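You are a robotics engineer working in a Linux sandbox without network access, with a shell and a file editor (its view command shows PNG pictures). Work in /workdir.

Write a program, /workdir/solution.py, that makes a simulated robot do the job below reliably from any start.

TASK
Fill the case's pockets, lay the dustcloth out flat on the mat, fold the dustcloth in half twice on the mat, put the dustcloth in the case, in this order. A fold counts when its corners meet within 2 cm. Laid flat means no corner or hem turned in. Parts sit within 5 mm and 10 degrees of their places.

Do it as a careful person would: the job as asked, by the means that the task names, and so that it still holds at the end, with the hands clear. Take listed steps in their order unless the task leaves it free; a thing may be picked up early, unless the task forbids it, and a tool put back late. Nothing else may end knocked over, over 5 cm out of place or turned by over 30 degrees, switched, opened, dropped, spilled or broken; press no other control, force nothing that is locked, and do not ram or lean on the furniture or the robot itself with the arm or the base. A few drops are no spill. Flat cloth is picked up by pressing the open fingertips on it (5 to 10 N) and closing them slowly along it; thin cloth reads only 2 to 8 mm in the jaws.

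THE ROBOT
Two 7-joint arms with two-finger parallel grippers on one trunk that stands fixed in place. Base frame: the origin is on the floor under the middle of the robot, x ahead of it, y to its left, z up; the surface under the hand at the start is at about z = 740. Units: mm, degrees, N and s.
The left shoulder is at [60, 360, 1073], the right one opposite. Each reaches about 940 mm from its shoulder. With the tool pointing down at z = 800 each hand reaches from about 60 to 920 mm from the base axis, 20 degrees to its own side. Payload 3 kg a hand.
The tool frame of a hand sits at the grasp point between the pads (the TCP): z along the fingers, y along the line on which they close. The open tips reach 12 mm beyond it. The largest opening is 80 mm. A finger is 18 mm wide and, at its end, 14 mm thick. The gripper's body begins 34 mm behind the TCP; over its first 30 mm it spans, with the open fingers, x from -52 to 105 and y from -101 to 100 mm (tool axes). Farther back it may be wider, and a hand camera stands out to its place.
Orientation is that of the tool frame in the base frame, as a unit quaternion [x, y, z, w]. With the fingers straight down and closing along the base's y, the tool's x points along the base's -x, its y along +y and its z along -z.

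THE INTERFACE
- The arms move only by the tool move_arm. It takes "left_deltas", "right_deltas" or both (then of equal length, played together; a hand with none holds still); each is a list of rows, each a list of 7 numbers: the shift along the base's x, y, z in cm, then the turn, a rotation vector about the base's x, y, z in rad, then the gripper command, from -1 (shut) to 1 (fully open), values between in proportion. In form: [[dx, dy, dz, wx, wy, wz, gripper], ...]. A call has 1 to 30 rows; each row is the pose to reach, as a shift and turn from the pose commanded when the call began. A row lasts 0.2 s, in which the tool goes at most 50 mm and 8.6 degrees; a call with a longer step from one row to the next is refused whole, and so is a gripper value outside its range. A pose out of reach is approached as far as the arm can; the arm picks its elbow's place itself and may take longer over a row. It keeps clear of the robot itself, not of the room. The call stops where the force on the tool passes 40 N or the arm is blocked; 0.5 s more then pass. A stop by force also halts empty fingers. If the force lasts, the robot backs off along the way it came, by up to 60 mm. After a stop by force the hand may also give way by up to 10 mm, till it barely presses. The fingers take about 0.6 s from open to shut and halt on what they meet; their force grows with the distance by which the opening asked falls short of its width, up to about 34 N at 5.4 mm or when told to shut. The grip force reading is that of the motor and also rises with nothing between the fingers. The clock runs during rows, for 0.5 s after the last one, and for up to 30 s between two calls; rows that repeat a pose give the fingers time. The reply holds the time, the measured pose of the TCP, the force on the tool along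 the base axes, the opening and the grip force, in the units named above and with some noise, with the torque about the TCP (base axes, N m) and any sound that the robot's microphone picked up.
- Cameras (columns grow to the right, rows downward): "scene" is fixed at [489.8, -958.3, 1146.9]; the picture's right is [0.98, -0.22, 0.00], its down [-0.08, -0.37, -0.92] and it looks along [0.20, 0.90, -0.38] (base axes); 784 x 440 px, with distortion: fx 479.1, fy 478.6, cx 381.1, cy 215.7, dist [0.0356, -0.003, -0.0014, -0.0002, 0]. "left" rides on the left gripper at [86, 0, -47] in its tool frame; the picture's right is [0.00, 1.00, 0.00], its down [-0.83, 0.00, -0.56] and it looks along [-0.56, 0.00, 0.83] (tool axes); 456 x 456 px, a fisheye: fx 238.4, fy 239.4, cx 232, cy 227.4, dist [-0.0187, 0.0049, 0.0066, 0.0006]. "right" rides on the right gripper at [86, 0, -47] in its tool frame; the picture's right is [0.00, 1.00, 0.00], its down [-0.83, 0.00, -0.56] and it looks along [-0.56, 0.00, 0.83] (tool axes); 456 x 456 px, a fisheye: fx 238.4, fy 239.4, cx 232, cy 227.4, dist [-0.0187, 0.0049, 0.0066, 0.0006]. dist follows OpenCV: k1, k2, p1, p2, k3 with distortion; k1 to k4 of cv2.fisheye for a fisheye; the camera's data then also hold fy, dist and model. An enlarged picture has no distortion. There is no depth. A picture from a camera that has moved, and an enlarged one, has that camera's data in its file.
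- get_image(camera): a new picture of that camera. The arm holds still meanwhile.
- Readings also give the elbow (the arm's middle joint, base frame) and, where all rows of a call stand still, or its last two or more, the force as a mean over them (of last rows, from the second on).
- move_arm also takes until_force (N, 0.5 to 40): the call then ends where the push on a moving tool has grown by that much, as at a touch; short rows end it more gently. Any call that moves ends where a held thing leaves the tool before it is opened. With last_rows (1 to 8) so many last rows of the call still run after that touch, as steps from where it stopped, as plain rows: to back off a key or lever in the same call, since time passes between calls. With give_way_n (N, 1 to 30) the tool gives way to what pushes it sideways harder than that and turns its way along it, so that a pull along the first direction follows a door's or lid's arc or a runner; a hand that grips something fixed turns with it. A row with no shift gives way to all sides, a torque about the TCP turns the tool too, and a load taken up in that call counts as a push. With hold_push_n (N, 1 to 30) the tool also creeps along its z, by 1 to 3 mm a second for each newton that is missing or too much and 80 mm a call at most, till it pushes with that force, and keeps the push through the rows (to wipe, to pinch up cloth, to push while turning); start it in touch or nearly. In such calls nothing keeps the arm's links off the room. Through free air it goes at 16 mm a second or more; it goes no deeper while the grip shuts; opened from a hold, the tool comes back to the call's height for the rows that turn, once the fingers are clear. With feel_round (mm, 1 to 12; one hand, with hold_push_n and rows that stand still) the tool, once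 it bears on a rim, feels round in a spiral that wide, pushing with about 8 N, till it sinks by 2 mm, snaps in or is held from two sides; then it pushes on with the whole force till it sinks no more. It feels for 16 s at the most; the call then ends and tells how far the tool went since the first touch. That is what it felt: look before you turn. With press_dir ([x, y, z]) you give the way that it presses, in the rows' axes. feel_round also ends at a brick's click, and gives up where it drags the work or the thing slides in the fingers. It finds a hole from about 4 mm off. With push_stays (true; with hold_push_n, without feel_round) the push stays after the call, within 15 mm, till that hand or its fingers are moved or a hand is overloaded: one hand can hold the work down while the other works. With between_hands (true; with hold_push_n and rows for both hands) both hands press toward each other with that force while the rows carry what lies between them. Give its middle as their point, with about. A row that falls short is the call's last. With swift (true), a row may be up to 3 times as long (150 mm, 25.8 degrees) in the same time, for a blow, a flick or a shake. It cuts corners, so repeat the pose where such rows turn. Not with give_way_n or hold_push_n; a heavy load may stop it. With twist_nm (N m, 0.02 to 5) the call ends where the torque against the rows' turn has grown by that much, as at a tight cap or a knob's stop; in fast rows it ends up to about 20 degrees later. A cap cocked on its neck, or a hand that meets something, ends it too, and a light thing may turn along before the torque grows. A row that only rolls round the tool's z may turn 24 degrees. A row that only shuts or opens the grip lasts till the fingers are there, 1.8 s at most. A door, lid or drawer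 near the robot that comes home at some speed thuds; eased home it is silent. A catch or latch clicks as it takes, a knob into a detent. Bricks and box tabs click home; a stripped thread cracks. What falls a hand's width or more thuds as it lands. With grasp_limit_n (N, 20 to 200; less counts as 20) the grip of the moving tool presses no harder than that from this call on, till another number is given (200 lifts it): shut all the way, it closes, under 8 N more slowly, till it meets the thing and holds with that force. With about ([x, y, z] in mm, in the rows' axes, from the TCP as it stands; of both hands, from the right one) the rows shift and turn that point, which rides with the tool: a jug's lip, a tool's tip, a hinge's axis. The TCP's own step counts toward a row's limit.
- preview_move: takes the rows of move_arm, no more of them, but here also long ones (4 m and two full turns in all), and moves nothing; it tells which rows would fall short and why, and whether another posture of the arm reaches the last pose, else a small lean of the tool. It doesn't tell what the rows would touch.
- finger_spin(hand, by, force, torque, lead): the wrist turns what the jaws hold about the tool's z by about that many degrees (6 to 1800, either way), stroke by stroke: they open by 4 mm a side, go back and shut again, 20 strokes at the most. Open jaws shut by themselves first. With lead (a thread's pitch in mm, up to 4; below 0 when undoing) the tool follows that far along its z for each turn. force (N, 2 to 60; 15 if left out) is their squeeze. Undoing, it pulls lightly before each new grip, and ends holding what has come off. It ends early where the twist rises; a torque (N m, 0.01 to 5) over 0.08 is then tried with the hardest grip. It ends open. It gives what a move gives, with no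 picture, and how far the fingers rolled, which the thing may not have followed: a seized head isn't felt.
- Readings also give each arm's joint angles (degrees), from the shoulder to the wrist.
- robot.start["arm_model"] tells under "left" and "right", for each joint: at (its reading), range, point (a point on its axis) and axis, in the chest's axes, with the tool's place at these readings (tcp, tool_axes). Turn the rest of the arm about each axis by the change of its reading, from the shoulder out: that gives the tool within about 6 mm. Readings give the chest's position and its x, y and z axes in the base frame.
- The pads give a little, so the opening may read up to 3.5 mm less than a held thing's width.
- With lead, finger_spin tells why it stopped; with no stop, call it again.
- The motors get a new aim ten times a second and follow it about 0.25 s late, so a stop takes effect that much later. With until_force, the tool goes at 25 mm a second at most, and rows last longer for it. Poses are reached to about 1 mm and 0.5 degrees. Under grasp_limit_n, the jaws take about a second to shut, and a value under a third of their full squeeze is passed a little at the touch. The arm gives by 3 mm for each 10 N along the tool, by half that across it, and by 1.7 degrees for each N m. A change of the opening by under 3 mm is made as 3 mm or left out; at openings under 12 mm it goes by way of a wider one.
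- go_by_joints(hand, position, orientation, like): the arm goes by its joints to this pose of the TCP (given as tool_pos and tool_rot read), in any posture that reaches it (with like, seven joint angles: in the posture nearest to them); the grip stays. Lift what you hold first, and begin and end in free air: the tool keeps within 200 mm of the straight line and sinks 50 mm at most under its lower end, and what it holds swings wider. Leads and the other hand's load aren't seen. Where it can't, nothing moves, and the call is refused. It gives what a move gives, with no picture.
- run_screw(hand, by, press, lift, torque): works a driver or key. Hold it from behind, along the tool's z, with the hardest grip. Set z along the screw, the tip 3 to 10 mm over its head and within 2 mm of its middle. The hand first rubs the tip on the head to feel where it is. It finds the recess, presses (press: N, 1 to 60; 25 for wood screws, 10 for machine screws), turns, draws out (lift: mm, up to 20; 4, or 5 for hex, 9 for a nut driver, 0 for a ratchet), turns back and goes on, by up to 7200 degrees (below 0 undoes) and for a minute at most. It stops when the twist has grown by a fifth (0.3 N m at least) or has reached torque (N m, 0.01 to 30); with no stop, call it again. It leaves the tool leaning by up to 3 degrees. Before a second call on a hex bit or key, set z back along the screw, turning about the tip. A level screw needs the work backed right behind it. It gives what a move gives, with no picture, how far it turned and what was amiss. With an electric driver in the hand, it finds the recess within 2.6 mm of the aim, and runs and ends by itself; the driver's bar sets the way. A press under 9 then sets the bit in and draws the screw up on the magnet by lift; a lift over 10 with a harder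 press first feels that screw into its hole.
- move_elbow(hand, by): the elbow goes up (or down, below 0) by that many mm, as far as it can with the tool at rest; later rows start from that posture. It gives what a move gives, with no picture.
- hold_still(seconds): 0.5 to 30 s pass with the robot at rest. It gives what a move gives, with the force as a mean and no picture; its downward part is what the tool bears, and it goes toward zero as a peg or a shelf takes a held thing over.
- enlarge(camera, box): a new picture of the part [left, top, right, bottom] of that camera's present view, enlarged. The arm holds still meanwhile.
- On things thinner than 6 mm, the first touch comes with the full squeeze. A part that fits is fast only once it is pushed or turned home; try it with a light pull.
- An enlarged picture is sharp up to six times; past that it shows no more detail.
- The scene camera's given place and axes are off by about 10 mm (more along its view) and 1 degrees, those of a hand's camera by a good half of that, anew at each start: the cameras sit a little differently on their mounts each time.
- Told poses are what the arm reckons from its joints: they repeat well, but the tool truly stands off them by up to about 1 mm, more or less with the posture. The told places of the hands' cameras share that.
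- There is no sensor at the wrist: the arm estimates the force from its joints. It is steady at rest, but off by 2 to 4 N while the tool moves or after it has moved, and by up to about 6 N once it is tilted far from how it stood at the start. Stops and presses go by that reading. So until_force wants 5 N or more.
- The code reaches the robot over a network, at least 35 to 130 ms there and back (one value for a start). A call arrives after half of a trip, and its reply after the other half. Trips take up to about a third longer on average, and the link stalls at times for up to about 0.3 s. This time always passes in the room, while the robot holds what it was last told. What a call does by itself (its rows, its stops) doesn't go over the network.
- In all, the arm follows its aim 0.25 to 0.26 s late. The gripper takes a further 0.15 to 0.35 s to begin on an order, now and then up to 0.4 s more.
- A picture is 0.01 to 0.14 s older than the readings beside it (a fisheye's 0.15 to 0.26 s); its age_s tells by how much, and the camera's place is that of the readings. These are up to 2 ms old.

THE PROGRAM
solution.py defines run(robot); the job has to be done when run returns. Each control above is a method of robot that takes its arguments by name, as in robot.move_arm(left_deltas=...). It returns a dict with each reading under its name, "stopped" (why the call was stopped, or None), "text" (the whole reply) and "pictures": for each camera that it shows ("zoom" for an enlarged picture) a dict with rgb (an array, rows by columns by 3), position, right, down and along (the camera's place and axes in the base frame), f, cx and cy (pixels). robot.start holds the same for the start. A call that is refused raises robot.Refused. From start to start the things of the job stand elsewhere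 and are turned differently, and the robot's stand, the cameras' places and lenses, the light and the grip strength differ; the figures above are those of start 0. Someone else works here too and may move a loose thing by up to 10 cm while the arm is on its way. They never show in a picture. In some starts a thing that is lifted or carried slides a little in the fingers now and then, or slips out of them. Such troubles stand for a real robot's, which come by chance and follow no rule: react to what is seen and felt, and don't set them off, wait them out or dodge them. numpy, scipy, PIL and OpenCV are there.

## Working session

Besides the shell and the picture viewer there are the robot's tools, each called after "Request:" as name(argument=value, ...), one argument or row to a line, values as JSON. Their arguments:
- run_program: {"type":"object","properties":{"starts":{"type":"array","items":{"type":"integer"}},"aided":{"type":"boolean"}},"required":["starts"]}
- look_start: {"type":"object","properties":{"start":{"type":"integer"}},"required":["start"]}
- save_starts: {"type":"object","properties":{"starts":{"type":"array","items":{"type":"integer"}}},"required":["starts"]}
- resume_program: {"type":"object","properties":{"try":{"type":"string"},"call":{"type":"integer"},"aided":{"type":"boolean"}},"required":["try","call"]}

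Start 0 reads:
time: 0.0
left_tool_pos: [514.4, 203.9, 1089.5]
left_tool_rot: [0.0, 1.0, 0.0, 0.0]
left_contact_force: [0.0, 0.0, 0.0]
left_ft_torque: [0.0, 0.0, 0.0]
left_width: 80.1
left_grasp_force: 0.1
left_joint angles: [11.2, -12.4, 7.3, 129.6, 1.8, 62.7, 17.6]
left_elbow: [70.0, 347.1, 1398.9]
right_tool_pos: [583.3, -206.1, 1012.3]
right_tool_rot: [0.0, 1.0, 0.0, 0.0]
right_contact_force: [0.0, 0.0, 0.0]
right_ft_torque: [0.0, 0.0, 0.0]
right_width: 80.1
right_grasp_force: 0.0
right_joint angles: [11.3, 3.4, 5.2, 123.4, -0.4, 53.2, 16.7]
right_elbow: [157.2, -333.1, 1383.8]
chest position: [0.1, 0.1, 1072.8]
chest axes: [[1.0, -0.0004, 0.0], [0.0004, 1.0, 0.0], [0.0, 0.0, 1.0]]
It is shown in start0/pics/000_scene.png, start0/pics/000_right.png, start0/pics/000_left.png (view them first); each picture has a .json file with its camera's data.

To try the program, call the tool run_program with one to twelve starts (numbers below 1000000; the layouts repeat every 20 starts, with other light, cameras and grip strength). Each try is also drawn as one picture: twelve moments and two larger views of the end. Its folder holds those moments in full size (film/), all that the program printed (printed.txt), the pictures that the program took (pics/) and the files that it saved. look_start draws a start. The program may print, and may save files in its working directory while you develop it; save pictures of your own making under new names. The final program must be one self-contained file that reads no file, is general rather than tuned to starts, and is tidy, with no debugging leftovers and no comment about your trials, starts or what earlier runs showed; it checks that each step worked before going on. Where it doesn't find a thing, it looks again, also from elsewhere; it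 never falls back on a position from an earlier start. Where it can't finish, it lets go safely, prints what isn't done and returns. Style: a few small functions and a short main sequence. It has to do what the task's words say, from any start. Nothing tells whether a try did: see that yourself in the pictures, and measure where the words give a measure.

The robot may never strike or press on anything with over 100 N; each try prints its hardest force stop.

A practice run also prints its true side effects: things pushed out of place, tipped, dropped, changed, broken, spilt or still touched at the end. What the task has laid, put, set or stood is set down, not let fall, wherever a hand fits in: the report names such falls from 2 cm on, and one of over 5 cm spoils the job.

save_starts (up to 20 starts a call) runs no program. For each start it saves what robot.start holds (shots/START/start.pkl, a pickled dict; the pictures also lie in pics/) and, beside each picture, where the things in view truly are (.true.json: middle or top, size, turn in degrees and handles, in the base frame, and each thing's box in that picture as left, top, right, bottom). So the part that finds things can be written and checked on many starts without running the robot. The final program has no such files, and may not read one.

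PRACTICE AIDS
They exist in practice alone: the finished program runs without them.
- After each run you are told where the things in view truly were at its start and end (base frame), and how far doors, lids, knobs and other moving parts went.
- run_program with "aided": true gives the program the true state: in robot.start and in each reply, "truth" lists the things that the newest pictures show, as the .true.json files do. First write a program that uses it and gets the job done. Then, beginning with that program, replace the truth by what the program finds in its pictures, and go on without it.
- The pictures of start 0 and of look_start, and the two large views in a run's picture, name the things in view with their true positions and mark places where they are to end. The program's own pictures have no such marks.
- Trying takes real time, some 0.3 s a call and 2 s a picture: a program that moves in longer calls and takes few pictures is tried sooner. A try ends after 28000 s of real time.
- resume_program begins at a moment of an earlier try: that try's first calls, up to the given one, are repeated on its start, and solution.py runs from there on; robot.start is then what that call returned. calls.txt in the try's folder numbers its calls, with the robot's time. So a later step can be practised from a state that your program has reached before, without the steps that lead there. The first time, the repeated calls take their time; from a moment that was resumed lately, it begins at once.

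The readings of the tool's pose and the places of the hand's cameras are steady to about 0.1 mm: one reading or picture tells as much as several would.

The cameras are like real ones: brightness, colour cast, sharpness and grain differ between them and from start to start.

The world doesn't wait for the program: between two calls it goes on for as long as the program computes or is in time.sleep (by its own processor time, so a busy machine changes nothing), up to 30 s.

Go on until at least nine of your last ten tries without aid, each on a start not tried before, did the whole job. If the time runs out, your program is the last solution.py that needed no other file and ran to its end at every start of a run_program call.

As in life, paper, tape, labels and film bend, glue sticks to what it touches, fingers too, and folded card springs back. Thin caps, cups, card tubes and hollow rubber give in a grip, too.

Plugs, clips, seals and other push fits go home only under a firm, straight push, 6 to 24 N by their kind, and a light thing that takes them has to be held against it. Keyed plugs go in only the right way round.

```bash
cd /workdir && ls -laR . | head -50 && cat start0/pics/*.json; nproc; free -g; python3 -c "import cv2, scipy, numpy; print(cv2.__version__, scipy.__version__, numpy.__version__)"; python3 --version
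```

```text
.:
total 16
drwxr-xr-x  4 agent agent 4096 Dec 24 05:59 .
drwxr-xr-x 22 root  root  4096 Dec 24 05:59 ..
drwxr-xr-x  2 agent agent 4096 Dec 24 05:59 pics
drwxr-xr-x  3 agent agent 4096 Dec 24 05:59 start0

./pics:
total 8
drwxr-xr-x 2 agent agent 4096 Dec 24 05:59 .
drwxr-xr-x 4 agent agent 4096 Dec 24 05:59 ..

./start0:
total 12
drwxr-xr-x 3 agent agent 4096 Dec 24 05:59 .
drwxr-xr-x 4 agent agent 4096 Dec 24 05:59 ..
drwxr-xr-x 2 agent agent 4096 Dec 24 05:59 pics

./start0/pics:
total 1104
drwxr-xr-x 2 agent agent   4096 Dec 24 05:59 .
drwxr-xr-x 3 agent agent   4096 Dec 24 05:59 ..
-rw-r--r-- 1 agent agent    266 Jan  1  1970 000_left.json
-rw-r--r-- 1 agent agent 291933 Jan  1  1970 000_left.png
-rw-r--r-- 1 agent agent    271 Jan  1  1970 000_right.json
-rw-r--r-- 1 agent agent 275986 Jan  1  1970 000_right.png
-rw-r--r-- 1 agent agent    274 Jan  1  1970 000_scene.json
-rw-r--r-- 1 agent agent 536087 Jan  1  1970 000_scene.png
{"position": [428.3, 204.0, 1137.7], "right": [0.0002, 1.0, 0.0002], "down": [0.8273, -0.0003, 0.5617], "along": [0.5617, 0.0, -0.8273], "f": 238.4, "cx": 232.0, "cy": 227.4, "fy": 239.4, "dist": [-0.0187, 0.0049, 0.0066, 0.0006], "model": "fisheye", "age_s": 0.239}{"position": [497.1, -205.9, 1060.3], "right": [-0.0001, 1.0, -0.0004], "down": [0.8276, 0.0003, 0.5613], "along": [0.5613, -0.0003, -0.8276], "f": 238.4, "cx": 232.0, "cy": 227.4, "fy": 239.4, "dist": [-0.0187, 0.0049, 0.0066, 0.0006], "model": "fisheye", "age_s": 0.24}{"position": [489.8, -958.3, 1146.9], "right": [0.9753, -0.2207, 0.0], "down": [-0.084, -0.3714, -0.9247], "along": [0.2041, 0.9019, -0.3808], "f": 479.1, "cx": 381.1, "cy": 215.7, "fy": 478.6, "dist": [0.0356, -0.003, -0.0014, -0.0002, 0], "model": "radial", "age_s": 0.09}2
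               total        used        free      shared  buff/cache   available
Mem:               3           0           3           0           0           3
Swap:              0           0           0
4.12.0 1.16.1 2.3.5
Python 3.13.15
```

View /workdir/start0/pics/000_scene.png

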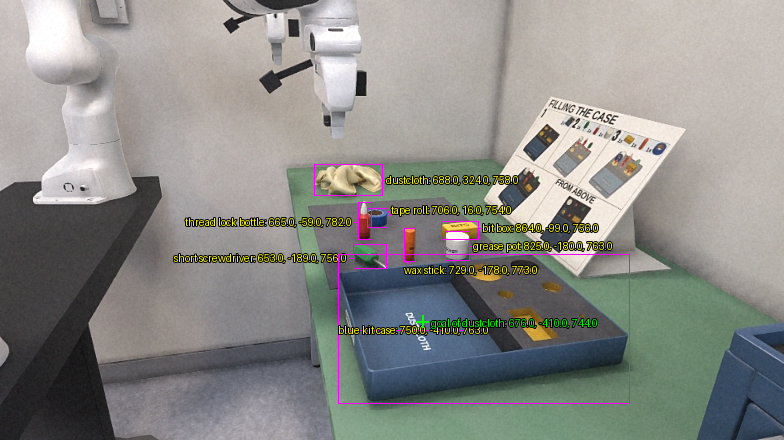

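View /workdir/start0/pics/000_right.png

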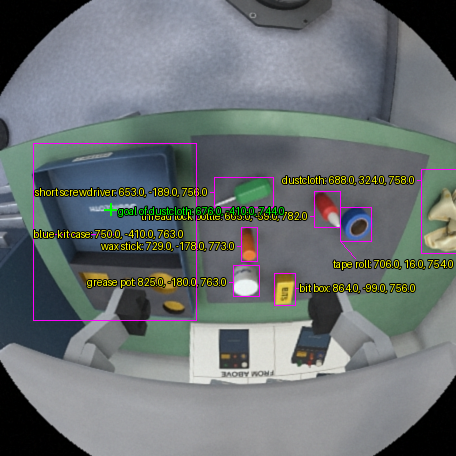

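View /workdir/start0/pics/000_left.png

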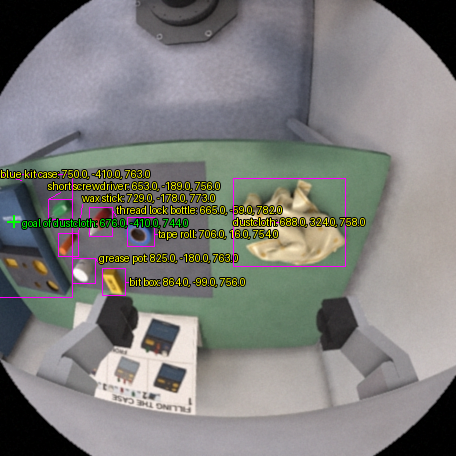

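Request:
save_starts(
  starts=[0,1,2,3,4,5,6,7,8,9,10,11,12,13,14,15,16,17,18,19],
)

```text
shots/0: start.pkl, pics/000_scene.true.json, pics/000_right.true.json, pics/000_left.true.json
shots/1: start.pkl, pics/000_scene.true.json, pics/000_right.true.json, pics/000_left.true.json
shots/2: start.pkl, pics/000_scene.true.json, pics/000_right.true.json, pics/000_left.true.json
shots/3: start.pkl, pics/000_scene.true.json, pics/000_right.true.json, pics/000_left.true.json
shots/4: start.pkl, pics/000_scene.true.json, pics/000_right.true.json, pics/000_left.true.json
shots/5: start.pkl, pics/000_scene.true.json, pics/000_right.true.json, pics/000_left.true.json
shots/6: start.pkl, pics/000_scene.true.json, pics/000_right.true.json, pics/000_left.true.json
shots/7: start.pkl, pics/000_scene.true.json, pics/000_right.true.json, pics/000_left.true.json
shots/8: start.pkl, pics/000_scene.true.json, pics/000_right.true.json, pics/000_left.true.json
shots/9: start.pkl, pics/000_scene.true.json, pics/000_right.true.json, pics/000_left.true.json
shots/10: start.pkl, pics/000_scene.true.json, pics/000_right.true.json, pics/000_left.true.json
shots/11: start.pkl, pics/000_scene.true.json, pics/000_right.true.json, pics/000_left.true.json
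shots/12: start.pkl, pics/000_scene.true.json, pics/000_right.true.json, pics/000_left.true.json
shots/13: start.pkl, pics/000_scene.true.json, pics/000_right.true.json, pics/000_left.true.json
shots/14: start.pkl, pics/000_scene.true.json, pics/000_right.true.json, pics/000_left.true.json
shots/15: start.pkl, pics/000_scene.true.json, pics/000_right.true.json, pics/000_left.true.json
shots/16: start.pkl, pics/000_scene.true.json, pics/000_right.true.json, pics/000_left.true.json
shots/17: start.pkl, pics/000_scene.true.json, pics/000_right.true.json, pics/000_left.true.json
shots/18: start.pkl, pics/000_scene.true.json, pics/000_right.true.json, pics/000_left.true.json
shots/19: start.pkl, pics/000_scene.true.json, pics/000_right.true.json, pics/000_left.true.json
```

```bash
cd /workdir && ls -R shots/0; cat shots/0/pics/000_scene.true.json; echo; python3 -c "
import pickle
d=pickle.load(open('shots/0/start.pkl','rb'))
for k,v in d.items():
    if k=='pictures':
        for c,p in v.items(): print(c,{a:(b if a!='rgb' else b.shape) for a,b in p.items()})
    else: print(k, repr(v))
"
python3 -c "
from PIL import Image
for part in range(5):
    W=Image.new('RGB',(784*2,440*2))
    for i in range(4):
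        W.paste(Image.open(f'shots/{part*4+i}/pics/000_scene.png'),((i%2)*784,(i//2)*440))
    W.save(f'/tmp/scene{part}.png')
"
```

```text
shots/0:
pics
start.pkl

shots/0/pics:
000_left.json
000_left.png
000_left.true.json
000_right.json
000_right.png
000_right.true.json
000_scene.json
000_scene.png
000_scene.true.json
{"time_s": 0.0, "things": [{"name": "grease pot", "centre": [825.0, -180.0, 763.0], "size": [46.0, 46.0, 42.0], "yaw": -66.0, "tilt": 0, "foot_top_z": [742.0, 784.0], "box": [445, 231, 469, 260]}, {"name": "thread lock bottle", "centre": [665.0, -59.0, 782.0], "size": [26.0, 26.0, 80.0], "yaw": 81.0, "tilt": 0, "foot_top_z": [742.0, 822.0], "box": [358, 202, 371, 239]}, {"name": "tape roll", "centre": [706.0, 16.0, 754.0], "size": [54.0, 54.0, 25.0], "yaw": 122.0, "tilt": 0, "foot_top_z": [742.0, 767.0], "box": [367, 208, 387, 227]}, {"name": "wax stick", "centre": [729.0, -178.0, 773.0], "size": [21.0, 21.0, 62.0], "yaw": 35.0, "tilt": 0, "foot_top_z": [742.0, 804.0], "box": [404, 228, 415, 261]}, {"name": "bit box", "centre": [864.0, -99.0, 756.0], "size": [70.0, 34.0, 28.0], "yaw": 4.0, "tilt": 0, "foot_top_z": [742.0, 770.0], "box": [441, 221, 478, 239]}, {"name": "short screwdriver", "centre": [653.0, -189.0, 756.0], "size": [33.0, 29.0, 90.0], "yaw": -157.0, "tilt": 90, "foot_top_z": [742.0, 771.0], "box": [353, 244, 386, 268]}, {"name": "dustcloth", "centre": [688.0, 324.0, 758.0], "corners": [[696.0, 211.0, 752.0], [797.0, 342.0, 745.0], [727.0, 460.0, 750.0], [596.0, 329.0, 741.0]], "top_z": 801.0, "own_corners": [[596.0, 329.0, 741.0], [684.0, 242.0, 741.0], [751.0, 237.0, 741.0], [733.0, 454.0, 741.0]], "lies_open": 0.28, "box": [314, 164, 382, 195]}, {"name": "mat", "top": [745.0, -50.0, 742.0], "size": [420.0, 360.0], "yaw": -90.0}, {"name":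 "case", "top": [676.0, -410.0, 744.0], "size": [240.0, 192.0], "yaw": -90.0}, {"name": "blue kit case", "centre": [750.0, -410.0, 763.0], "size": [250.0, 350.0, 46.0], "yaw": -90.0, "tilt": 0, "foot_top_z": [740.0, 786.0], "box": [338, 254, 629, 403]}]}
stopped None
text 'time: 0.0\nleft_tool_pos: [514.4, 203.9, 1089.5]\nleft_tool_rot: [0.0, 1.0, 0.0, 0.0]\nleft_contact_force: [0.0, 0.0, 0.0]\nleft_ft_torque: [0.0, 0.0, 0.0]\nleft_width: 80.1\nleft_grasp_force: 0.1\nleft_joint angles: [11.2, -12.4, 7.3, 129.6, 1.8, 62.7, 17.6]\nleft_elbow: [70.0, 347.1, 1398.9]\nright_tool_pos: [583.3, -206.1, 1012.3]\nright_tool_rot: [0.0, 1.0, 0.0, 0.0]\nright_contact_force: [0.0, 0.0, 0.0]\nright_ft_torque: [0.0, 0.0, 0.0]\nright_width: 80.1\nright_grasp_force: 0.0\nright_joint angles: [11.3, 3.4, 5.2, 123.4, -0.4, 53.2, 16.7]\nright_elbow: [157.2, -333.1, 1383.8]\nchest position: [0.1, 0.1, 1072.8]\nchest axes: [[1.0, -0.0004, 0.0], [0.0004, 1.0, 0.0], [0.0, 0.0, 1.0]]'
time 0.0
left_tool_pos [514.4, 203.9, 1089.5]
left_tool_rot [0.0, 1.0, 0.0, 0.0]
left_contact_force [0.0, 0.0, 0.0]
left_ft_torque [0.0, 0.0, 0.0]
left_width 80.1
left_grasp_force 0.1
left_joint angles [11.2, -12.4, 7.3, 129.6, 1.8, 62.7, 17.6]
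left_elbow [70.0, 347.1, 1398.9]
right_tool_pos [583.3, -206.1, 1012.3]
right_tool_rot [0.0, 1.0, 0.0, 0.0]
right_contact_force [0.0, 0.0, 0.0]
right_ft_torque [0.0, 0.0, 0.0]
right_width 80.1
right_grasp_force 0.0
right_joint angles [11.3, 3.4, 5.2, 123.4, -0.4, 53.2, 16.7]
right_elbow [157.2, -333.1, 1383.8]
chest position [0.1, 0.1, 1072.8]
chest axes [[1.0, -0.0004, 0.0], [0.0004, 1.0, 0.0], [0.0, 0.0, 1.0]]
scene {'position': array([ 489.8, -958.3, 1146.9]), 'right': array([ 0.9753, -0.2207,  0.    ]), 'down': array([-0.084 , -0.3714, -0.9247]), 'along': array([ 0.2041,  0.9019, -0.3808]), 'f': 479.1, 'cx': 381.1, 'cy': 215.7, 'fy': 478.6, 'dist': array([ 0.0356, -0.003 , -0.0014, -0.0002,  0.    ]), 'model': 'radial', 'age_s': 0.09, 'rgb': (440, 784, 3)}
right {'position': array([ 497.1, -205.9, 1060.3]), 'right': array([-1.e-04,  1.e+00, -4.e-04]), 'down': array([8.276e-01, 3.000e-04, 5.613e-01]), 'along': array([ 5.613e-01, -3.000e-04, -8.276e-01]), 'f': 238.4, 'cx': 232.0, 'cy': 227.4, 'fy': 239.4, 'dist': array([-0.0187,  0.0049,  0.0066,  0.0006]), 'model': 'fisheye', 'age_s': 0.24, 'rgb': (456, 456, 3)}
left {'position': array([ 428.3,  204. , 1137.7]), 'right': array([2.e-04, 1.e+00, 2.e-04]), 'down': array([ 8.273e-01, -3.000e-04,  5.617e-01]), 'along': array([ 0.5617,  0.    , -0.8273]), 'f': 238.4, 'cx': 232.0, 'cy': 227.4, 'fy': 239.4, 'dist': array([-0.0187,  0.0049,  0.0066,  0.0006]), 'model': 'fisheye', 'age_s': 0.239, 'rgb': (456, 456, 3)}
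arm_model {'left': {'at': [11.21, -12.42, 7.34, 129.6, 1.75, 62.75, 17.56], 'range': [[-164.0, 164.0], [-99.0, 99.0], [-164.0, 164.0], [6.0, 174.0], [-164.0, 164.0], [-33.0, 179.0], [-209.0, 119.0]], 'point': [[60.0, 360.0, 0.0], [60.0, 360.0, 0.0], [-6.7, 373.2, 308.6], [69.7, 347.3, 326.2], [430.3, 230.4, 223.6], [430.3, 230.4, 223.6], [514.2, 203.9, 116.5]], 'axis': [[0.0, 0.0, -1.0], [0.1945, 0.9809, 0.0], [0.2109, -0.0418, -0.9766], [0.3153, 0.9486, 0.0275], [-0.8474, 0.2684, 0.4581], [0.3021, 0.9533, 0.0003], [0.0001, -0.0004, 1.0]], 'slides': [False, False, False, False, False, False, False], 'tcp': [514.2, 203.9, 16.5], 'tool_axes': [[-1.0, 0.0004, 0.0001], [0.0004, 1.0, 0.0004], [-0.0001, 0.0004, -1.0]]}, 'right': {'at': [11.27, 3.39, 5.19, 123.45, -0.39, 53.23, 16.7], 'range': [[-164.0, 164.0], [-99.0, 99.0], [-164.0, 164.0], [6.0, 174.0], [-164.0, 164.0], [-33.0, 179.0], [-209.0, 119.0]], 'point': [[60.0, -360.0, 0.0], [60.0, -360.0, 0.0], [78.3, -356.3, 315.4], [157.3, -333.0, 310.6], [499.3, -231.1, 146.5], [499.3, -231.1, 146.5], [583.5, -205.9, 39.4]], 'axis': [[0.0, 0.0, 1.0], [-0.1955, 0.9807, 0.0], [0.058, 0.0116, 0.9982], [-0.2832, 0.959, 0.0054], [0.7668, 0.2298, -0.5994], [-0.2871, 0.9579, -0.0001], [-0.0008, -0.0003, -1.0]], 'slides': [False, False, False, False, False, False, False], 'tcp': [583.4, -205.9, -60.6], 'tool_axes': [[-1.0, 0.0003, 0.0008], [0.0003, 1.0, -0.0003], [-0.0008, -0.0003, -1.0]]}}
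```

View /tmp/scene0.png

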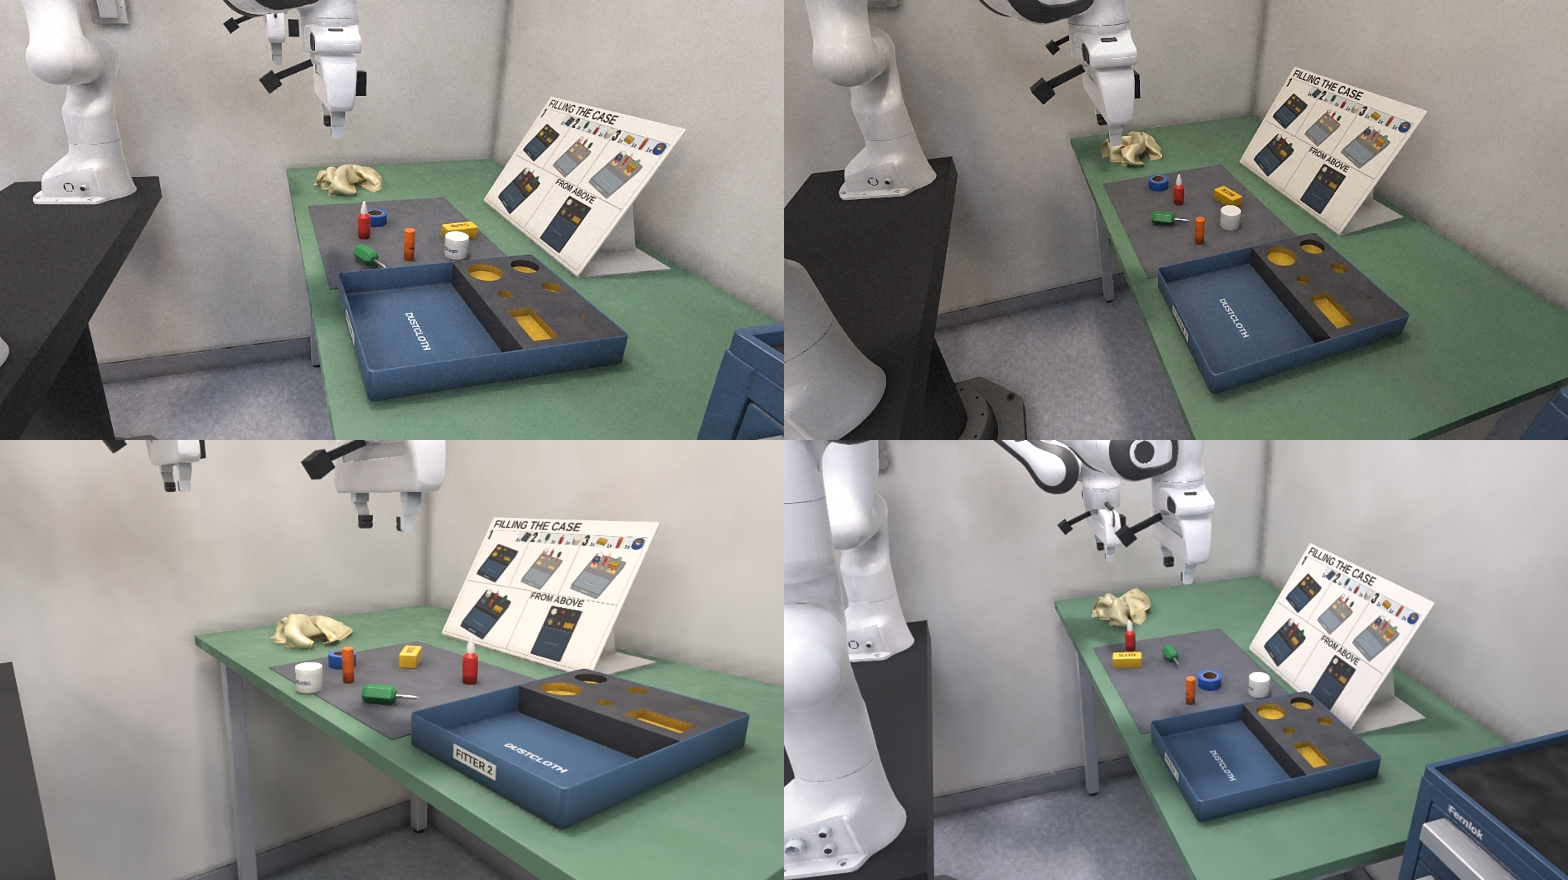

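View /tmp/scene1.png

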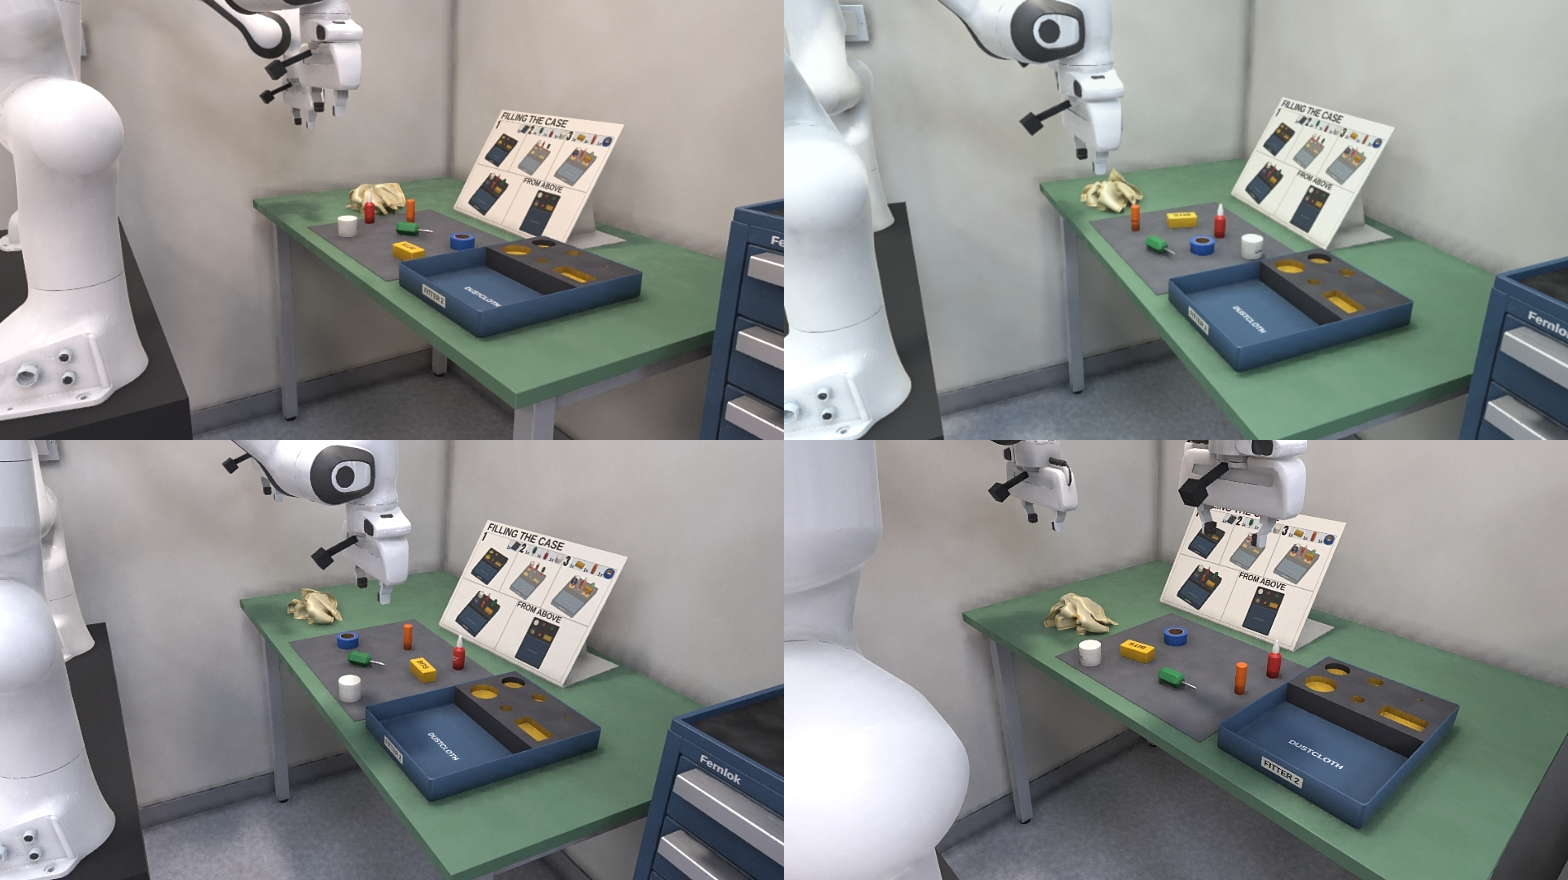

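```bash
cd /workdir && python3 -c "
import json,pickle
for s in range(20):
    t={}
    for c in ['scene','left','right']:
        for th in json.load(open(f'shots/{s}/pics/000_{c}.true.json'))['things']:
            t[th['name']]=th
    d=pickle.load(open(f'shots/{s}/start.pkl','rb'))
    print(s,'case',t['blue kit case']['centre'],t['blue kit case']['yaw'],'mat',t['mat']['top'],t['mat']['yaw'],'cloth',t['dustcloth']['centre'],t['dustcloth']['lies_open'], 'cam',d['pictures']['scene']['position'], d['chest position'])
    print('    ',' '.join(f\"{n[:5]}{[int(x) for x in t[n]['centre'][:2]]}{int(t[n]['yaw'])}\" for n in ['grease pot','thread lock bottle','tape roll','wax stick','bit box','short screwdriver'] if n in t), set(t)-{'grease pot','thread lock bottle','tape roll','wax stick','bit box','short screwdriver','dustcloth','mat','case','blue kit case'})
"

```

```text
0 case [750.0, -410.0, 763.0] -90.0 mat [745.0, -50.0, 742.0] -90.0 cloth [688.0, 324.0, 758.0] 0.28 cam [ 489.8 -958.3 1146.9] [0.1, 0.1, 1072.8]
     greas[825, -180]-66 threa[665, -59]81 tape [706, 16]122 wax s[729, -178]35 bit b[864, -99]4 short[653, -189]-157 set()Traceback (most recent call last):
  File "<string>", line 9, in <module>
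    print(s,'case',t['blue kit case']['centre'],t['blue kit case']['yaw'],'mat',t['mat']['top'],t['mat']['yaw'],'cloth',t['dustcloth']['centre'],t['dustcloth']['lies_open'], 'cam',d['pictures']['scene']['position'], d['chest position'])
                   ~^^^^^^^^^^^^^^^^^
KeyError: 'blue kit case'
```

```bash
cd /workdir && python3 -c "
import json,pickle
for s in range(20):
    t={}
    for c in ['scene','left','right']:
        for th in json.load(open(f'shots/{s}/pics/000_{c}.true.json'))['things']:
            t[th['name']]=th
    d=pickle.load(open(f'shots/{s}/start.pkl','rb'))
    print(s,'case',t['case']['top'],t['case']['yaw'],t['case']['size'],'mat',t['mat']['top'],t['mat']['yaw'],'cloth',t['dustcloth']['centre'],t['dustcloth']['lies_open'], 'cam',d['pictures']['scene']['position'], d['chest position'])
    print('    ',' '.join(f\"{n[:5]}{[int(x) for x in t[n]['centre'][:2]]}{int(t[n]['yaw'])}\" for n in ['grease pot','thread lock bottle','tape roll','wax stick','bit box','short screwdriver'] if n in t), set(t)-{'grease pot','thread lock bottle','tape roll','wax stick','bit box','short screwdriver','dustcloth','mat','case','blue kit case'})
"; cat shots/1/pics/000_scene.true.json

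```

```text
0 case [676.0, -410.0, 744.0] -90.0 [240.0, 192.0] mat [745.0, -50.0, 742.0] -90.0 cloth [688.0, 324.0, 758.0] 0.28 cam [ 489.8 -958.3 1146.9] [0.1, 0.1, 1072.8]
     greas[825, -180]-66 threa[665, -59]81 tape [706, 16]122 wax s[729, -178]35 bit b[864, -99]4 short[653, -189]-157 set()
1 case [676.0, -410.0, 744.0] -90.0 [240.0, 192.0] mat [745.0, -50.0, 742.0] -90.0 cloth [698.0, 334.0, 760.0] 0.27 cam [ 388.  -877.5 1297.6] [-0.1, -0.1, 1073.0]
     greas[800, -145]154 threa[725, -9]126 tape [704, 90]-142 wax s[707, -184]174 bit b[843, -47]106 short[674, -93]-121 set()
2 case [676.0, -410.0, 744.0] -90.0 [240.0, 192.0] mat [745.0, -50.0, 742.0] -90.0 cloth [740.0, 330.0, 760.0] 0.25 cam [ 163.  -852.7 1061.3] [-0.0, -0.0, 1073.0]
     greas[569, -9]-73 threa[814, -138]134 tape [686, 84]114 wax s[644, -12]-165 bit b[802, 19]44 short[641, -147]-140 set()
3 case [676.0, -410.0, 744.0] -90.0 [240.0, 192.0] mat [745.0, -50.0, 742.0] -90.0 cloth [698.0, 352.0, 761.0] 0.24 cam [  286.5 -1210.6  1420.9] [0.0, 0.1, 1073.1]
     greas[860, -196]-108 threa[654, 113]-171 tape [772, -125]-140 wax s[701, -183]-90 bit b[622, 34]163 short[733, 13]178 set()
4 case [676.0, -410.0, 744.0] -90.0 [240.0, 192.0] mat [745.0, -50.0, 742.0] -90.0 cloth [804.0, 258.0, 764.0] 0.24 cam [   76.1 -1199.7  1153.5] [0.1, 0.0, 1072.9]
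     greas[625, 47]94 threa[718, 119]86 tape [808, -160]-58 wax s[802, 55]-166 bit b[664, -173]96 short[761, -34]-142 set()
5 case [676.0, -410.0, 744.0] -90.0 [240.0, 192.0] mat [745.0, -50.0, 742.0] -90.0 cloth [678.0, 293.0, 761.0] 0.22 cam [  151.8 -1189.2  1298.5] [-0.2, -0.0, 1073.1]
     greas[825, -181]37 threa[814, -59]137 tape [739, -116]-124 wax s[650, 56]-39 bit b[764, 38]165 short[652, -92]-166 set()
6 case [676.0, -410.0, 744.0] -90.0 [240.0, 192.0] mat [745.0, -50.0, 742.0] -90.0 cloth [698.0, 323.0, 762.0] 0.2 cam [  181.8 -1177.4  1351.5] [-0.1, 0.1, 1072.9]
     greas[594, -171]162 threa[871, -150]-91 tape [693, 76]87 wax s[816, -7]95 bit b[779, -149]-94 short[686, -51]-143 set()
7 case [676.0, -410.0, 744.0] -90.0 [240.0, 192.0] mat [745.0, -50.0, 742.0] -90.0 cloth [719.0, 287.0, 761.0] 0.25 cam [  36.5 -701.4 1266.9] [0.0, -0.1, 1073.0]
     greas[605, 85]-134 threa[841, -214]127 tape [810, 33]55 wax s[738, -208]163 bit b[692, 34]103 short[667, -113]-175 set()
8 case [676.0, -410.0, 744.0] -90.0 [240.0, 192.0] mat [745.0, -50.0, 742.0] -90.0 cloth [673.0, 304.0, 761.0] 0.24 cam [ 504.3 -913.9 1291.5] [0.1, -0.0, 1073.1]
     greas[755, -19]164 threa[830, -31]99 tape [712, -195]88 wax s[779, -114]21 bit b[622, 22]-13 short[652, -73]-172 set()
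9 case [676.0, -410.0, 744.0] -90.0 [240.0, 192.0] mat [745.0, -50.0, 742.0] -90.0 cloth [735.0, 329.0, 763.0] 0.21 cam [  69.9 -788.3 1078.1] [-0.1, -0.1, 1072.9]
     greas[786, 94]130 threa[836, -185]131 tape [642, -82]-50 wax s[786, -198]131 bit b[800, -112]164 short[732, -17]-175 set()
10 case [676.0, -410.0, 744.0] -90.0 [240.0, 192.0] mat [745.0, -50.0, 742.0] -90.0 cloth [766.0, 313.0, 762.0] 0.25 cam [ 118.8 -801.  1112. ] [0.0, 0.0, 1073.1]
     greas[737, -123]114 threa[734, -219]-105 tape [695, 113]29 wax s[631, 34]-62 bit b[831, -87]-7 short[704, 10]-156 set()
11 case [676.0, -310.0, 744.0] -90.0 [240.0, 192.0] mat [745.0, 50.0, 742.0] -90.0 cloth [796.0, 403.0, 764.0] 0.24 cam [   23.7 -1026.4  1298.2] [-0.3, -0.1, 1073.1]
     greas[776, 33]27 threa[861, 14]-142 tape [741, 109]-172 wax s[812, 191]12 bit b[784, -101]19 short[687, 9]-172 set()
12 case [676.0, -310.0, 744.0] -90.0 [240.0, 192.0] mat [745.0, 50.0, 742.0] -90.0 cloth [701.0, 410.0, 762.0] 0.23 cam [ 649.3 -853.4 1222.5] [0.2, -0.1, 1073.0]
     greas[727, 166]-126 threa[637, -39]-123 tape [849, 38]-93 wax s[774, -89]-175 bit b[755, -14]-149 short[621, 51]-164 set()
13 case [676.0, -410.0, 744.0] -90.0 [240.0, 192.0] mat [745.0, -50.0, 742.0] -90.0 cloth [715.0, 290.0, 762.0] 0.23 cam [ 230.4 -855.2 1213.7] [-0.0, 0.0, 1073.0]
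     greas[825, -168]49 threa[839, -81]87 tape [693, 4]-9 wax s[766, 7]-156 bit b[781, 79]-27 short[731, -144]-144 set()
14 case [676.0, -410.0, 744.0] -90.0 [240.0, 192.0] mat [745.0, -50.0, 742.0] -90.0 cloth [715.0, 302.0, 762.0] 0.24 cam [  67.4 -758.8 1165.8] [0.0, 0.1, 1073.1]
     greas[832, -146]-79 threa[784, -69]-90 tape [662, -171]-167 wax s[758, -171]11 bit b[721, -24]109 short[629, -74]-166 set()
15 case [676.0, -410.0, 744.0] -90.0 [240.0, 192.0] mat [745.0, -50.0, 742.0] -90.0 cloth [793.0, 322.0, 762.0] 0.22 cam [ 179.6 -851.6 1077. ] [-0.1, 0.0, 1073.1]
     greas[804, -217]1 threa[782, 105]-62 tape [646, 26]18 wax s[826, -140]38 bit b[752, -108]41 short[621, -176]-168 set()
16 case [676.0, -410.0, 744.0] -90.0 [240.0, 192.0] mat [745.0, -50.0, 742.0] -90.0 cloth [814.0, 305.0, 762.0] 0.23 cam [  79.3 -805.  1049.7] [0.2, -0.2, 1072.9]
     greas[765, -193]-176 threa[660, 95]-53 tape [635, -174]-78 wax s[595, 92]14 bit b[732, -62]-48 short[627, -57]-172 set()
17 case [676.0, -410.0, 744.0] -90.0 [240.0, 192.0] mat [745.0, -50.0, 742.0] -90.0 cloth [767.0, 323.0, 761.0] 0.23 cam [  55.1 -752.2 1114.1] [-0.1, 0.0, 1072.9]
     greas[731, -80]74 threa[749, -147]42 tape [823, -89]-161 wax s[627, -169]-59 bit b[693, -237]-29 short[650, -53]179 set()
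18 case [676.0, -410.0, 744.0] -90.0 [240.0, 192.0] mat [745.0, -50.0, 742.0] -90.0 cloth [758.0, 315.0, 762.0] 0.21 cam [  182.7 -1175.8  1402.5] [-0.0, -0.1, 1072.8]
     greas[839, -198]47 threa[723, 110]69 tape [727, -173]16 wax s[825, 12]-13 bit b[816, -78]79 short[671, -77]174 set()
19 case [676.0, -410.0, 744.0] -90.0 [240.0, 192.0] mat [745.0, -50.0, 742.0] -90.0 cloth [755.0, 326.0, 760.0] 0.24 cam [ 599.9 -954.8 1225.8] [0.0, 0.0, 1072.9]
     greas[697, -166]133 threa[789, -208]-163 tape [721, -29]-164 wax s[872, -144]144 bit b[636, 165]24 short[635, -70]-166 set()
{"time_s": 0.0, "things": [{"name": "grease pot", "centre": [800.0, -145.0, 763.0], "size": [46.0, 46.0, 42.0], "yaw": 154.0, "tilt": 0, "foot_top_z": [742.0, 784.0], "box": [436, 205, 457, 230]}, {"name": "thread lock bottle", "centre": [725.0, -9.0, 782.0], "size": [26.0, 26.0, 80.0], "yaw": 126.0, "tilt": 0, "foot_top_z": [742.0, 822.0], "box": [389, 174, 400, 205]}, {"name": "tape roll", "centre": [704.0, 90.0, 754.0], "size": [54.0, 54.0, 25.0], "yaw": -142.0, "tilt": 0, "foot_top_z": [742.0, 767.0], "box": [364, 174, 384, 191]}, {"name": "wax stick", "centre": [707.0, -184.0, 773.0], "size": [21.0, 21.0, 62.0], "yaw": 174.0, "tilt": 0, "foot_top_z": [742.0, 804.0], "box": [410, 217, 421, 245]}, {"name": "bit box", "centre": [843.0, -47.0, 756.0], "size": [70.0, 34.0, 28.0], "yaw": 106.0, "tilt": 0, "foot_top_z": [742.0, 770.0], "box": [430, 186, 458, 207]}, {"name": "short screwdriver", "centre": [674.0, -93.0, 756.0], "size": [33.0, 29.0, 90.0], "yaw": -121.0, "tilt": 90, "foot_top_z": [742.0, 771.0], "box": [367, 211, 406, 225]}, {"name": "dustcloth", "centre": [698.0, 334.0, 760.0], "corners": [[664.0, 227.0, 763.0], [794.0, 338.0, 741.0], [738.0, 458.0, 752.0], [607.0, 376.0, 752.0]], "top_z":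 802.0, "own_corners": [[600.0, 328.0, 741.0], [695.0, 259.0, 741.0], [737.0, 260.0, 741.0], [759.0, 448.0, 741.0]], "lies_open": 0.27, "box": [317, 131, 378, 166]}, {"name": "mat", "top": [745.0, -50.0, 742.0], "size": [420.0, 360.0], "yaw": -90.0}, {"name": "case", "top": [676.0, -410.0, 744.0], "size": [240.0, 192.0], "yaw": -90.0}]}
```

```bash
cd /workdir && cat > solution.py <<'EOF'
import numpy as np, os, sys, time
from scipy.spatial.transform import Rotation as Rot
DOWN = Rot.from_quat([0,1,0,0])
def run(robot):
    print(os.getcwd(), os.listdir('.'), sys.path, dir(robot))
    st = robot.start
    pose = {h:(np.array(st[h+'_tool_pos']), Rot.from_quat(st[h+'_tool_rot'])) for h in ('left','right')}
    def go(h,p,R,g=1):
        p0,R0 = pose[h]
        d = np.array(p)-p0; w=(R*R0.inv()).as_rotvec()
        n = int(max(np.linalg.norm(d)/45, np.degrees(np.linalg.norm(w))/8,1))+1
        rows=[list(d*k/n/10)+list(w*k/n)+[g] for k in range(1,n+1)]
        r=robot.move_arm(**{h+'_deltas':rows})
        pose[h]=(np.array(p,float),R)
        print(r['text'], list(r['pictures']))
        return r
    r=robot.enlarge(camera='scene',box=[480,90,690,280]); print(r['text'], {k:(v if k!='rgb' else v.shape) for k,v in r['pictures']['zoom'].items()})
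    robot.enlarge(camera='scene',box=[540,100,680,180])
    go('right',[760,-50,960],Rot.from_euler('y',-20,degrees=True)*DOWN)
    robot.get_image(camera='right')
    r=robot.enlarge(camera='right',box=[110,60,350,300]); print(r['text'], {k:(v if k!='rgb' else v.shape) for k,v in r['pictures']['zoom'].items()})
    go('right',[760,-410,930],Rot.from_euler('y',20,degrees=True)*DOWN)
    robot.get_image(camera='right')
    go('right',[830,-410,870],Rot.from_euler('y',10,degrees=True)*DOWN)
    robot.get_image(camera='right')
    r=robot.enlarge(camera='right',box=[60,60,400,300])
    go('left',[720,320,930],Rot.from_euler('y',20,degrees=True)*DOWN)
    robot.get_image(camera='left')
    r=robot.enlarge(camera='left',box=[100,60,360,300])
    go('right',[720,-100,930],Rot.from_euler('y',20,degrees=True)*DOWN)
    robot.get_image(camera='right')
    r=robot.enlarge(camera='right',box=[60,30,400,330])
EOF
```

```text
(no output)
```

Request:
run_program(
  starts=[0],
  aided=true,
)

```text
start 0: the program ran to its end; ended at 12 s after 16 calls; force stops 0; side effects: none; picture: runs/002_start0/film.png
truly, at the start (base frame, mm): grease pot middle [825.0, -180.0, 763.0], turned -66.0 degrees; thread lock bottle middle [665.0, -59.0, 782.0], turned 81.0 degrees; tape roll middle [706.0, 16.0, 754.0], turned 122.0 degrees; wax stick middle [729.0, -178.0, 773.0], turned 35.0 degrees; bit box middle [864.0, -99.0, 756.0], turned 4.0 degrees; short screwdriver middle [653.0, -189.0, 756.0], turned -157.0 degrees; dustcloth middle [688.0, 324.0, 758.0], its own corners [[596.0, 329.0, 741.0], [684.0, 242.0, 741.0], [751.0, 237.0, 741.0], [733.0, 454.0, 741.0]], 28% lying open; mat top [745.0, -50.0, 742.0], turned -90.0 degrees; case top [676.0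, -410.0, 744.0], turned -90.0 degrees; blue kit case middle [750.0, -410.0, 763.0], turned -90.0 degrees
truly, at the end (base frame, mm): grease pot middle [825.0, -180.0, 763.0], turned -66.0 degrees; thread lock bottle middle [665.0, -59.0, 782.0], turned 81.0 degrees; tape roll middle [706.0, 16.0, 754.0], turned 122.0 degrees; wax stick middle [729.0, -178.0, 773.0], turned 35.0 degrees; bit box middle [864.0, -99.0, 756.0], turned 4.0 degrees; short screwdriver middle [653.0, -189.0, 756.0], turned -157.0 degrees; dustcloth middle [688.0, 324.0, 758.0], its own corners [[596.0, 329.0, 741.0], [684.0, 242.0, 741.0], [751.0, 237.0, 741.0], [733.0, 454.0, 741.0]], 28% lying open; mat top [745.0, -50.0, 742.0], turned -90.0 degrees; case top [676.0, -410.0, 744.0], turned -90.0 degrees; blue kit case middle [750.0, -410.0, 763.0], turned -90.0 degrees; leaflet middle [1107.0, -102.0, 873.0], turned -91.0 degrees
ht_elbow: [360.0, -383.0, 1200.0]
right joints allow a turn about the tool's z of: [130.0, -220.0]
chest position: [0.1, 0.1, 1072.8]
chest axes: [[1.0, 0.0, 0.0], [0.0, 1.0, 0.0], [0.0, 0.0, 1.0]] []
time: 6.5
left_tool_pos: [514.1, 204.2, 1089.7]
left_tool_rot: [0.0, 1.0, 0.0, 0.0]
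left_contact_force: [0.7, 0.3, -0.6]
left_ft_torque: [0.08, 0.24, -0.2]
left_width: 80.1
left_grasp_force: 0.0
left_joint angles: [11.2, -12.5, 7.3, 129.6, 1.8, 62.8, 17.5]
left_elbow: [69.1, 346.9, 1398.8]
right_tool_pos: [828.5, -408.6, 870.6]
right_tool_rot: [0.001, 0.996, -0.001, -0.086]
right_contact_force: [-1.2, -1.6, 2.1]
right_ft_torque: [0.1, -0.14, -0.15]
right_width: 80.1
right_grasp_force: 0.1
right_joint angles: [-4.2, 71.9, 2.4, 30.7, -2.9, 87.3, -2.8]
right_elbow: [384.9, -380.0, 1092.9]
right joints allow a turn about the tool's z of: [0.0, 0.0]
chest position: [0.1, -0.0, 1072.8]
chest axes: [[1.0, 0.0, 0.0], [0.0, 1.0, 0.0], [0.0, 0.0, 1.0]] []
time: 8.6
left_tool_pos: [719.4, 319.7, 930.2]
left_tool_rot: [0.002, 0.985, -0.002, -0.174]
left_contact_force: [0.3, 1.2, 0.1]
left_ft_torque: [-0.17, 0.2, -0.09]
left_width: 80.1
left_grasp_force: 0.0
left_joint angles: [2.6, 41.1, 0.7, 76.2, 0.8, 82.7, 2.7]
left_elbow: [329.1, 347.1, 1257.1]
right_tool_pos: [828.6, -408.7, 871.4]
right_tool_rot: [0.001, 0.996, -0.001, -0.085]
right_contact_force: [0.2, -1.0, 1.7]
right_ft_torque: [0.12, 0.09, -0.18]
right_width: 80.1
right_grasp_force: 0.1
right_joint angles: [-4.2, 72.1, 2.4, 30.3, -2.9, 87.4, -2.8]
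right_elbow: [385.0, -380.0, 1091.8]
left joints allow a turn about the tool's z of: [230.0, -130.0]
chest position: [-0.2, -0.1, 1072.8]
chest axes: [[1.0, 0.0, 0.0003], [0.0, 1.0, 0.0002], [-0.0003, -0.0002, 1.0]] []
time: 11.7
left_tool_pos: [719.4, 320.1, 930.1]
left_tool_rot: [0.001, 0.985, -0.002, -0.173]
left_contact_force: [-0.8, 0.8, -0.6]
left_ft_torque: [0.09, -0.09, -0.1]
left_width: 80.1
left_grasp_force: 0.0
left_joint angles: [2.7, 40.9, 0.6, 76.5, 0.8, 82.5, 2.8]
left_elbow: [328.9, 347.1, 1257.9]
right_tool_pos: [720.7, -100.3, 930.2]
right_tool_rot: [0.0, 0.985, 0.001, -0.174]
right_contact_force: [0.4, 0.1, 0.0]
right_ft_torque: [0.04, 0.21, -0.15]
right_width: 80.1
right_grasp_force: 0.1
right_joint angles: [15.1, 53.5, 8.1, 55.1, 0.7, 90.4, 20.9]
right_elbow: [348.9, -270.1, 1194.9]
right joints allow a turn about the tool's z of: [100.0, -240.0]
chest position: [0.1, 0.1, 1072.8]
chest axes: [[1.0, 0.0, 0.0], [0.0, 1.0, 0.0], [0.0, 0.0, 1.0]] []
```

```bash
cd /workdir && ls -R runs; head -c 2500 runs/002_start0/printed.txt; cat runs/002_start0/calls.txt; grep -n "zoom\|position':" runs/002_start0/printed.txt | cut -c1-600
```

```text
runs:
002_start0

runs/002_start0:
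calls.txt
film
film.png
pics
printed.txt
solution.py

runs/002_start0/film:
00_0s.png
01_0s.png
02_5s.png
03_5s.png
04_5s.png
05_5s.png
06_12s.png
07_12s.png
08_12s.png
09_12s.png
10_12s.png
11_12s.png

runs/002_start0/pics:
000_left.json
000_left.png
000_right.json
000_right.png
000_scene.json
000_scene.png
001_zoom.json
001_zoom.png
002_zoom.json
002_zoom.png
004_right.json
004_right.png
005_zoom.json
005_zoom.png
008_right.json
008_right.png
010_right.json
010_right.png
011_zoom.json
011_zoom.png
013_left.json
013_left.png
014_zoom.json
014_zoom.png
017_right.json
017_right.png
018_zoom.json
018_zoom.png
2.34 times; it has an f, cx and cy of its own {'position': array([ 489.8, -958.3, 1146.9]), 'right': array([ 0.9753, -0.2207,  0.    ]), 'down': array([-0.084 , -0.3714, -0.9247]), 'along': array([ 0.2041,  0.9019, -0.3808]), 'f': 1121.0, 'cx': -79.9, 'cy': 292.9, 'age_s': 0.073, 'rgb': (443, 784, 3)}
time: 2.0
left_tool_pos: [514.5, 204.3, 1089.5]
left_tool_rot: [0.0, 1.0, 0.0, 0.0]
left_contact_force: [0.2, 1.0, 0.8]
left_ft_torque: [-0.15, 0.06, -0.06]
left_width: 80.1
left_grasp_force: 0.1
left_joint angles: [11.2, -12.4, 7.3, 129.6, 1.7, 62.7, 17.5]
left_elbow: [70.0, 347.1, 1398.9]
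right_tool_pos: [759.5, -49.7, 959.7]
right_tool_rot: [0.002, 0.985, 0.0, 0.17]
right_contact_force: [-1.3, 0.1, 0.6]
right_ft_torque: [-0.1, -0.15, -0.04]
right_width: 80.1
right_grasp_force: 0.0
right_joint angles: [22.6, 36.7, 2.8, 87.5, -15.6, 38.9, 35.5]
right_elbow: [293.9, -258.0, 1276.9]
right joints allow a turn about the tool's z of: [110.0, -260.0]
chest position: [0.3, 0.2, 1072.8]
chest axes: [[1.0, 0.0002, -0.0002], [-0.0002, 1.0, -0.0001], [0.0002, 0.0001, 1.0]] []
1.38 times; it has an f, cx and cy of its own {'position': array([662.2, -49.5, 975.9]), 'right': array([2.1e-03, 1.0e+00, 7.0e-04]), 'down': array([ 0.5893, -0.0018,  0.8079]), 'along': array([ 0.8079, -0.0012, -0.5893]), 'f': 330.1, 'cx': 232.6, 'cy': 329.6, 'age_s': 0.23, 'rgb': (456, 456, 3)}
time: 5.2
left_tool_pos: [514.1, 204.2, 1089.7]
left_tool_rot: [0.0, 1.0, 0.0, 0.0]
left_contact_force: [0.5, 1.0, 0.2]
left_ft_torque: [-0.1, 0.07, -0.21]
left_width: 80.1
left_grasp_force: 0.1
left_jo1 0.1 s enlarge
2 0.1 s enlarge
3 2.0 s move_arm
4 2.0 s get_image
5 2.1 s enlarge
6 5.2 s move_arm
7 5.2 s get_image
8 6.5 s move_arm
9 6.6 s get_image
10 6.7 s enlarge
11 8.6 s move_arm
12 8.6 s get_image
13 8.7 s enlarge
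14 11.7 s move_arm
15 11.7 s get_image
16 11.8 s enlarge
2:2.34 times; it has an f, cx and cy of its own {'position': array([ 489.8, -958.3, 1146.9]), 'right': array([ 0.9753, -0.2207,  0.    ]), 'down': array([-0.084 , -0.3714, -0.9247]), 'along': array([ 0.2041,  0.9019, -0.3808]), 'f': 1121.0, 'cx': -79.9, 'cy': 292.9, 'age_s': 0.073, 'rgb': (443, 784, 3)}
23:1.38 times; it has an f, cx and cy of its own {'position': array([662.2, -49.5, 975.9]), 'right': array([2.1e-03, 1.0e+00, 7.0e-04]), 'down': array([ 0.5893, -0.0018,  0.8079]), 'along': array([ 0.8079, -0.0012, -0.5893]), 'f': 330.1, 'cx': 232.6, 'cy': 329.6, 'age_s': 0.23, 'rgb': (456, 456, 3)}
```

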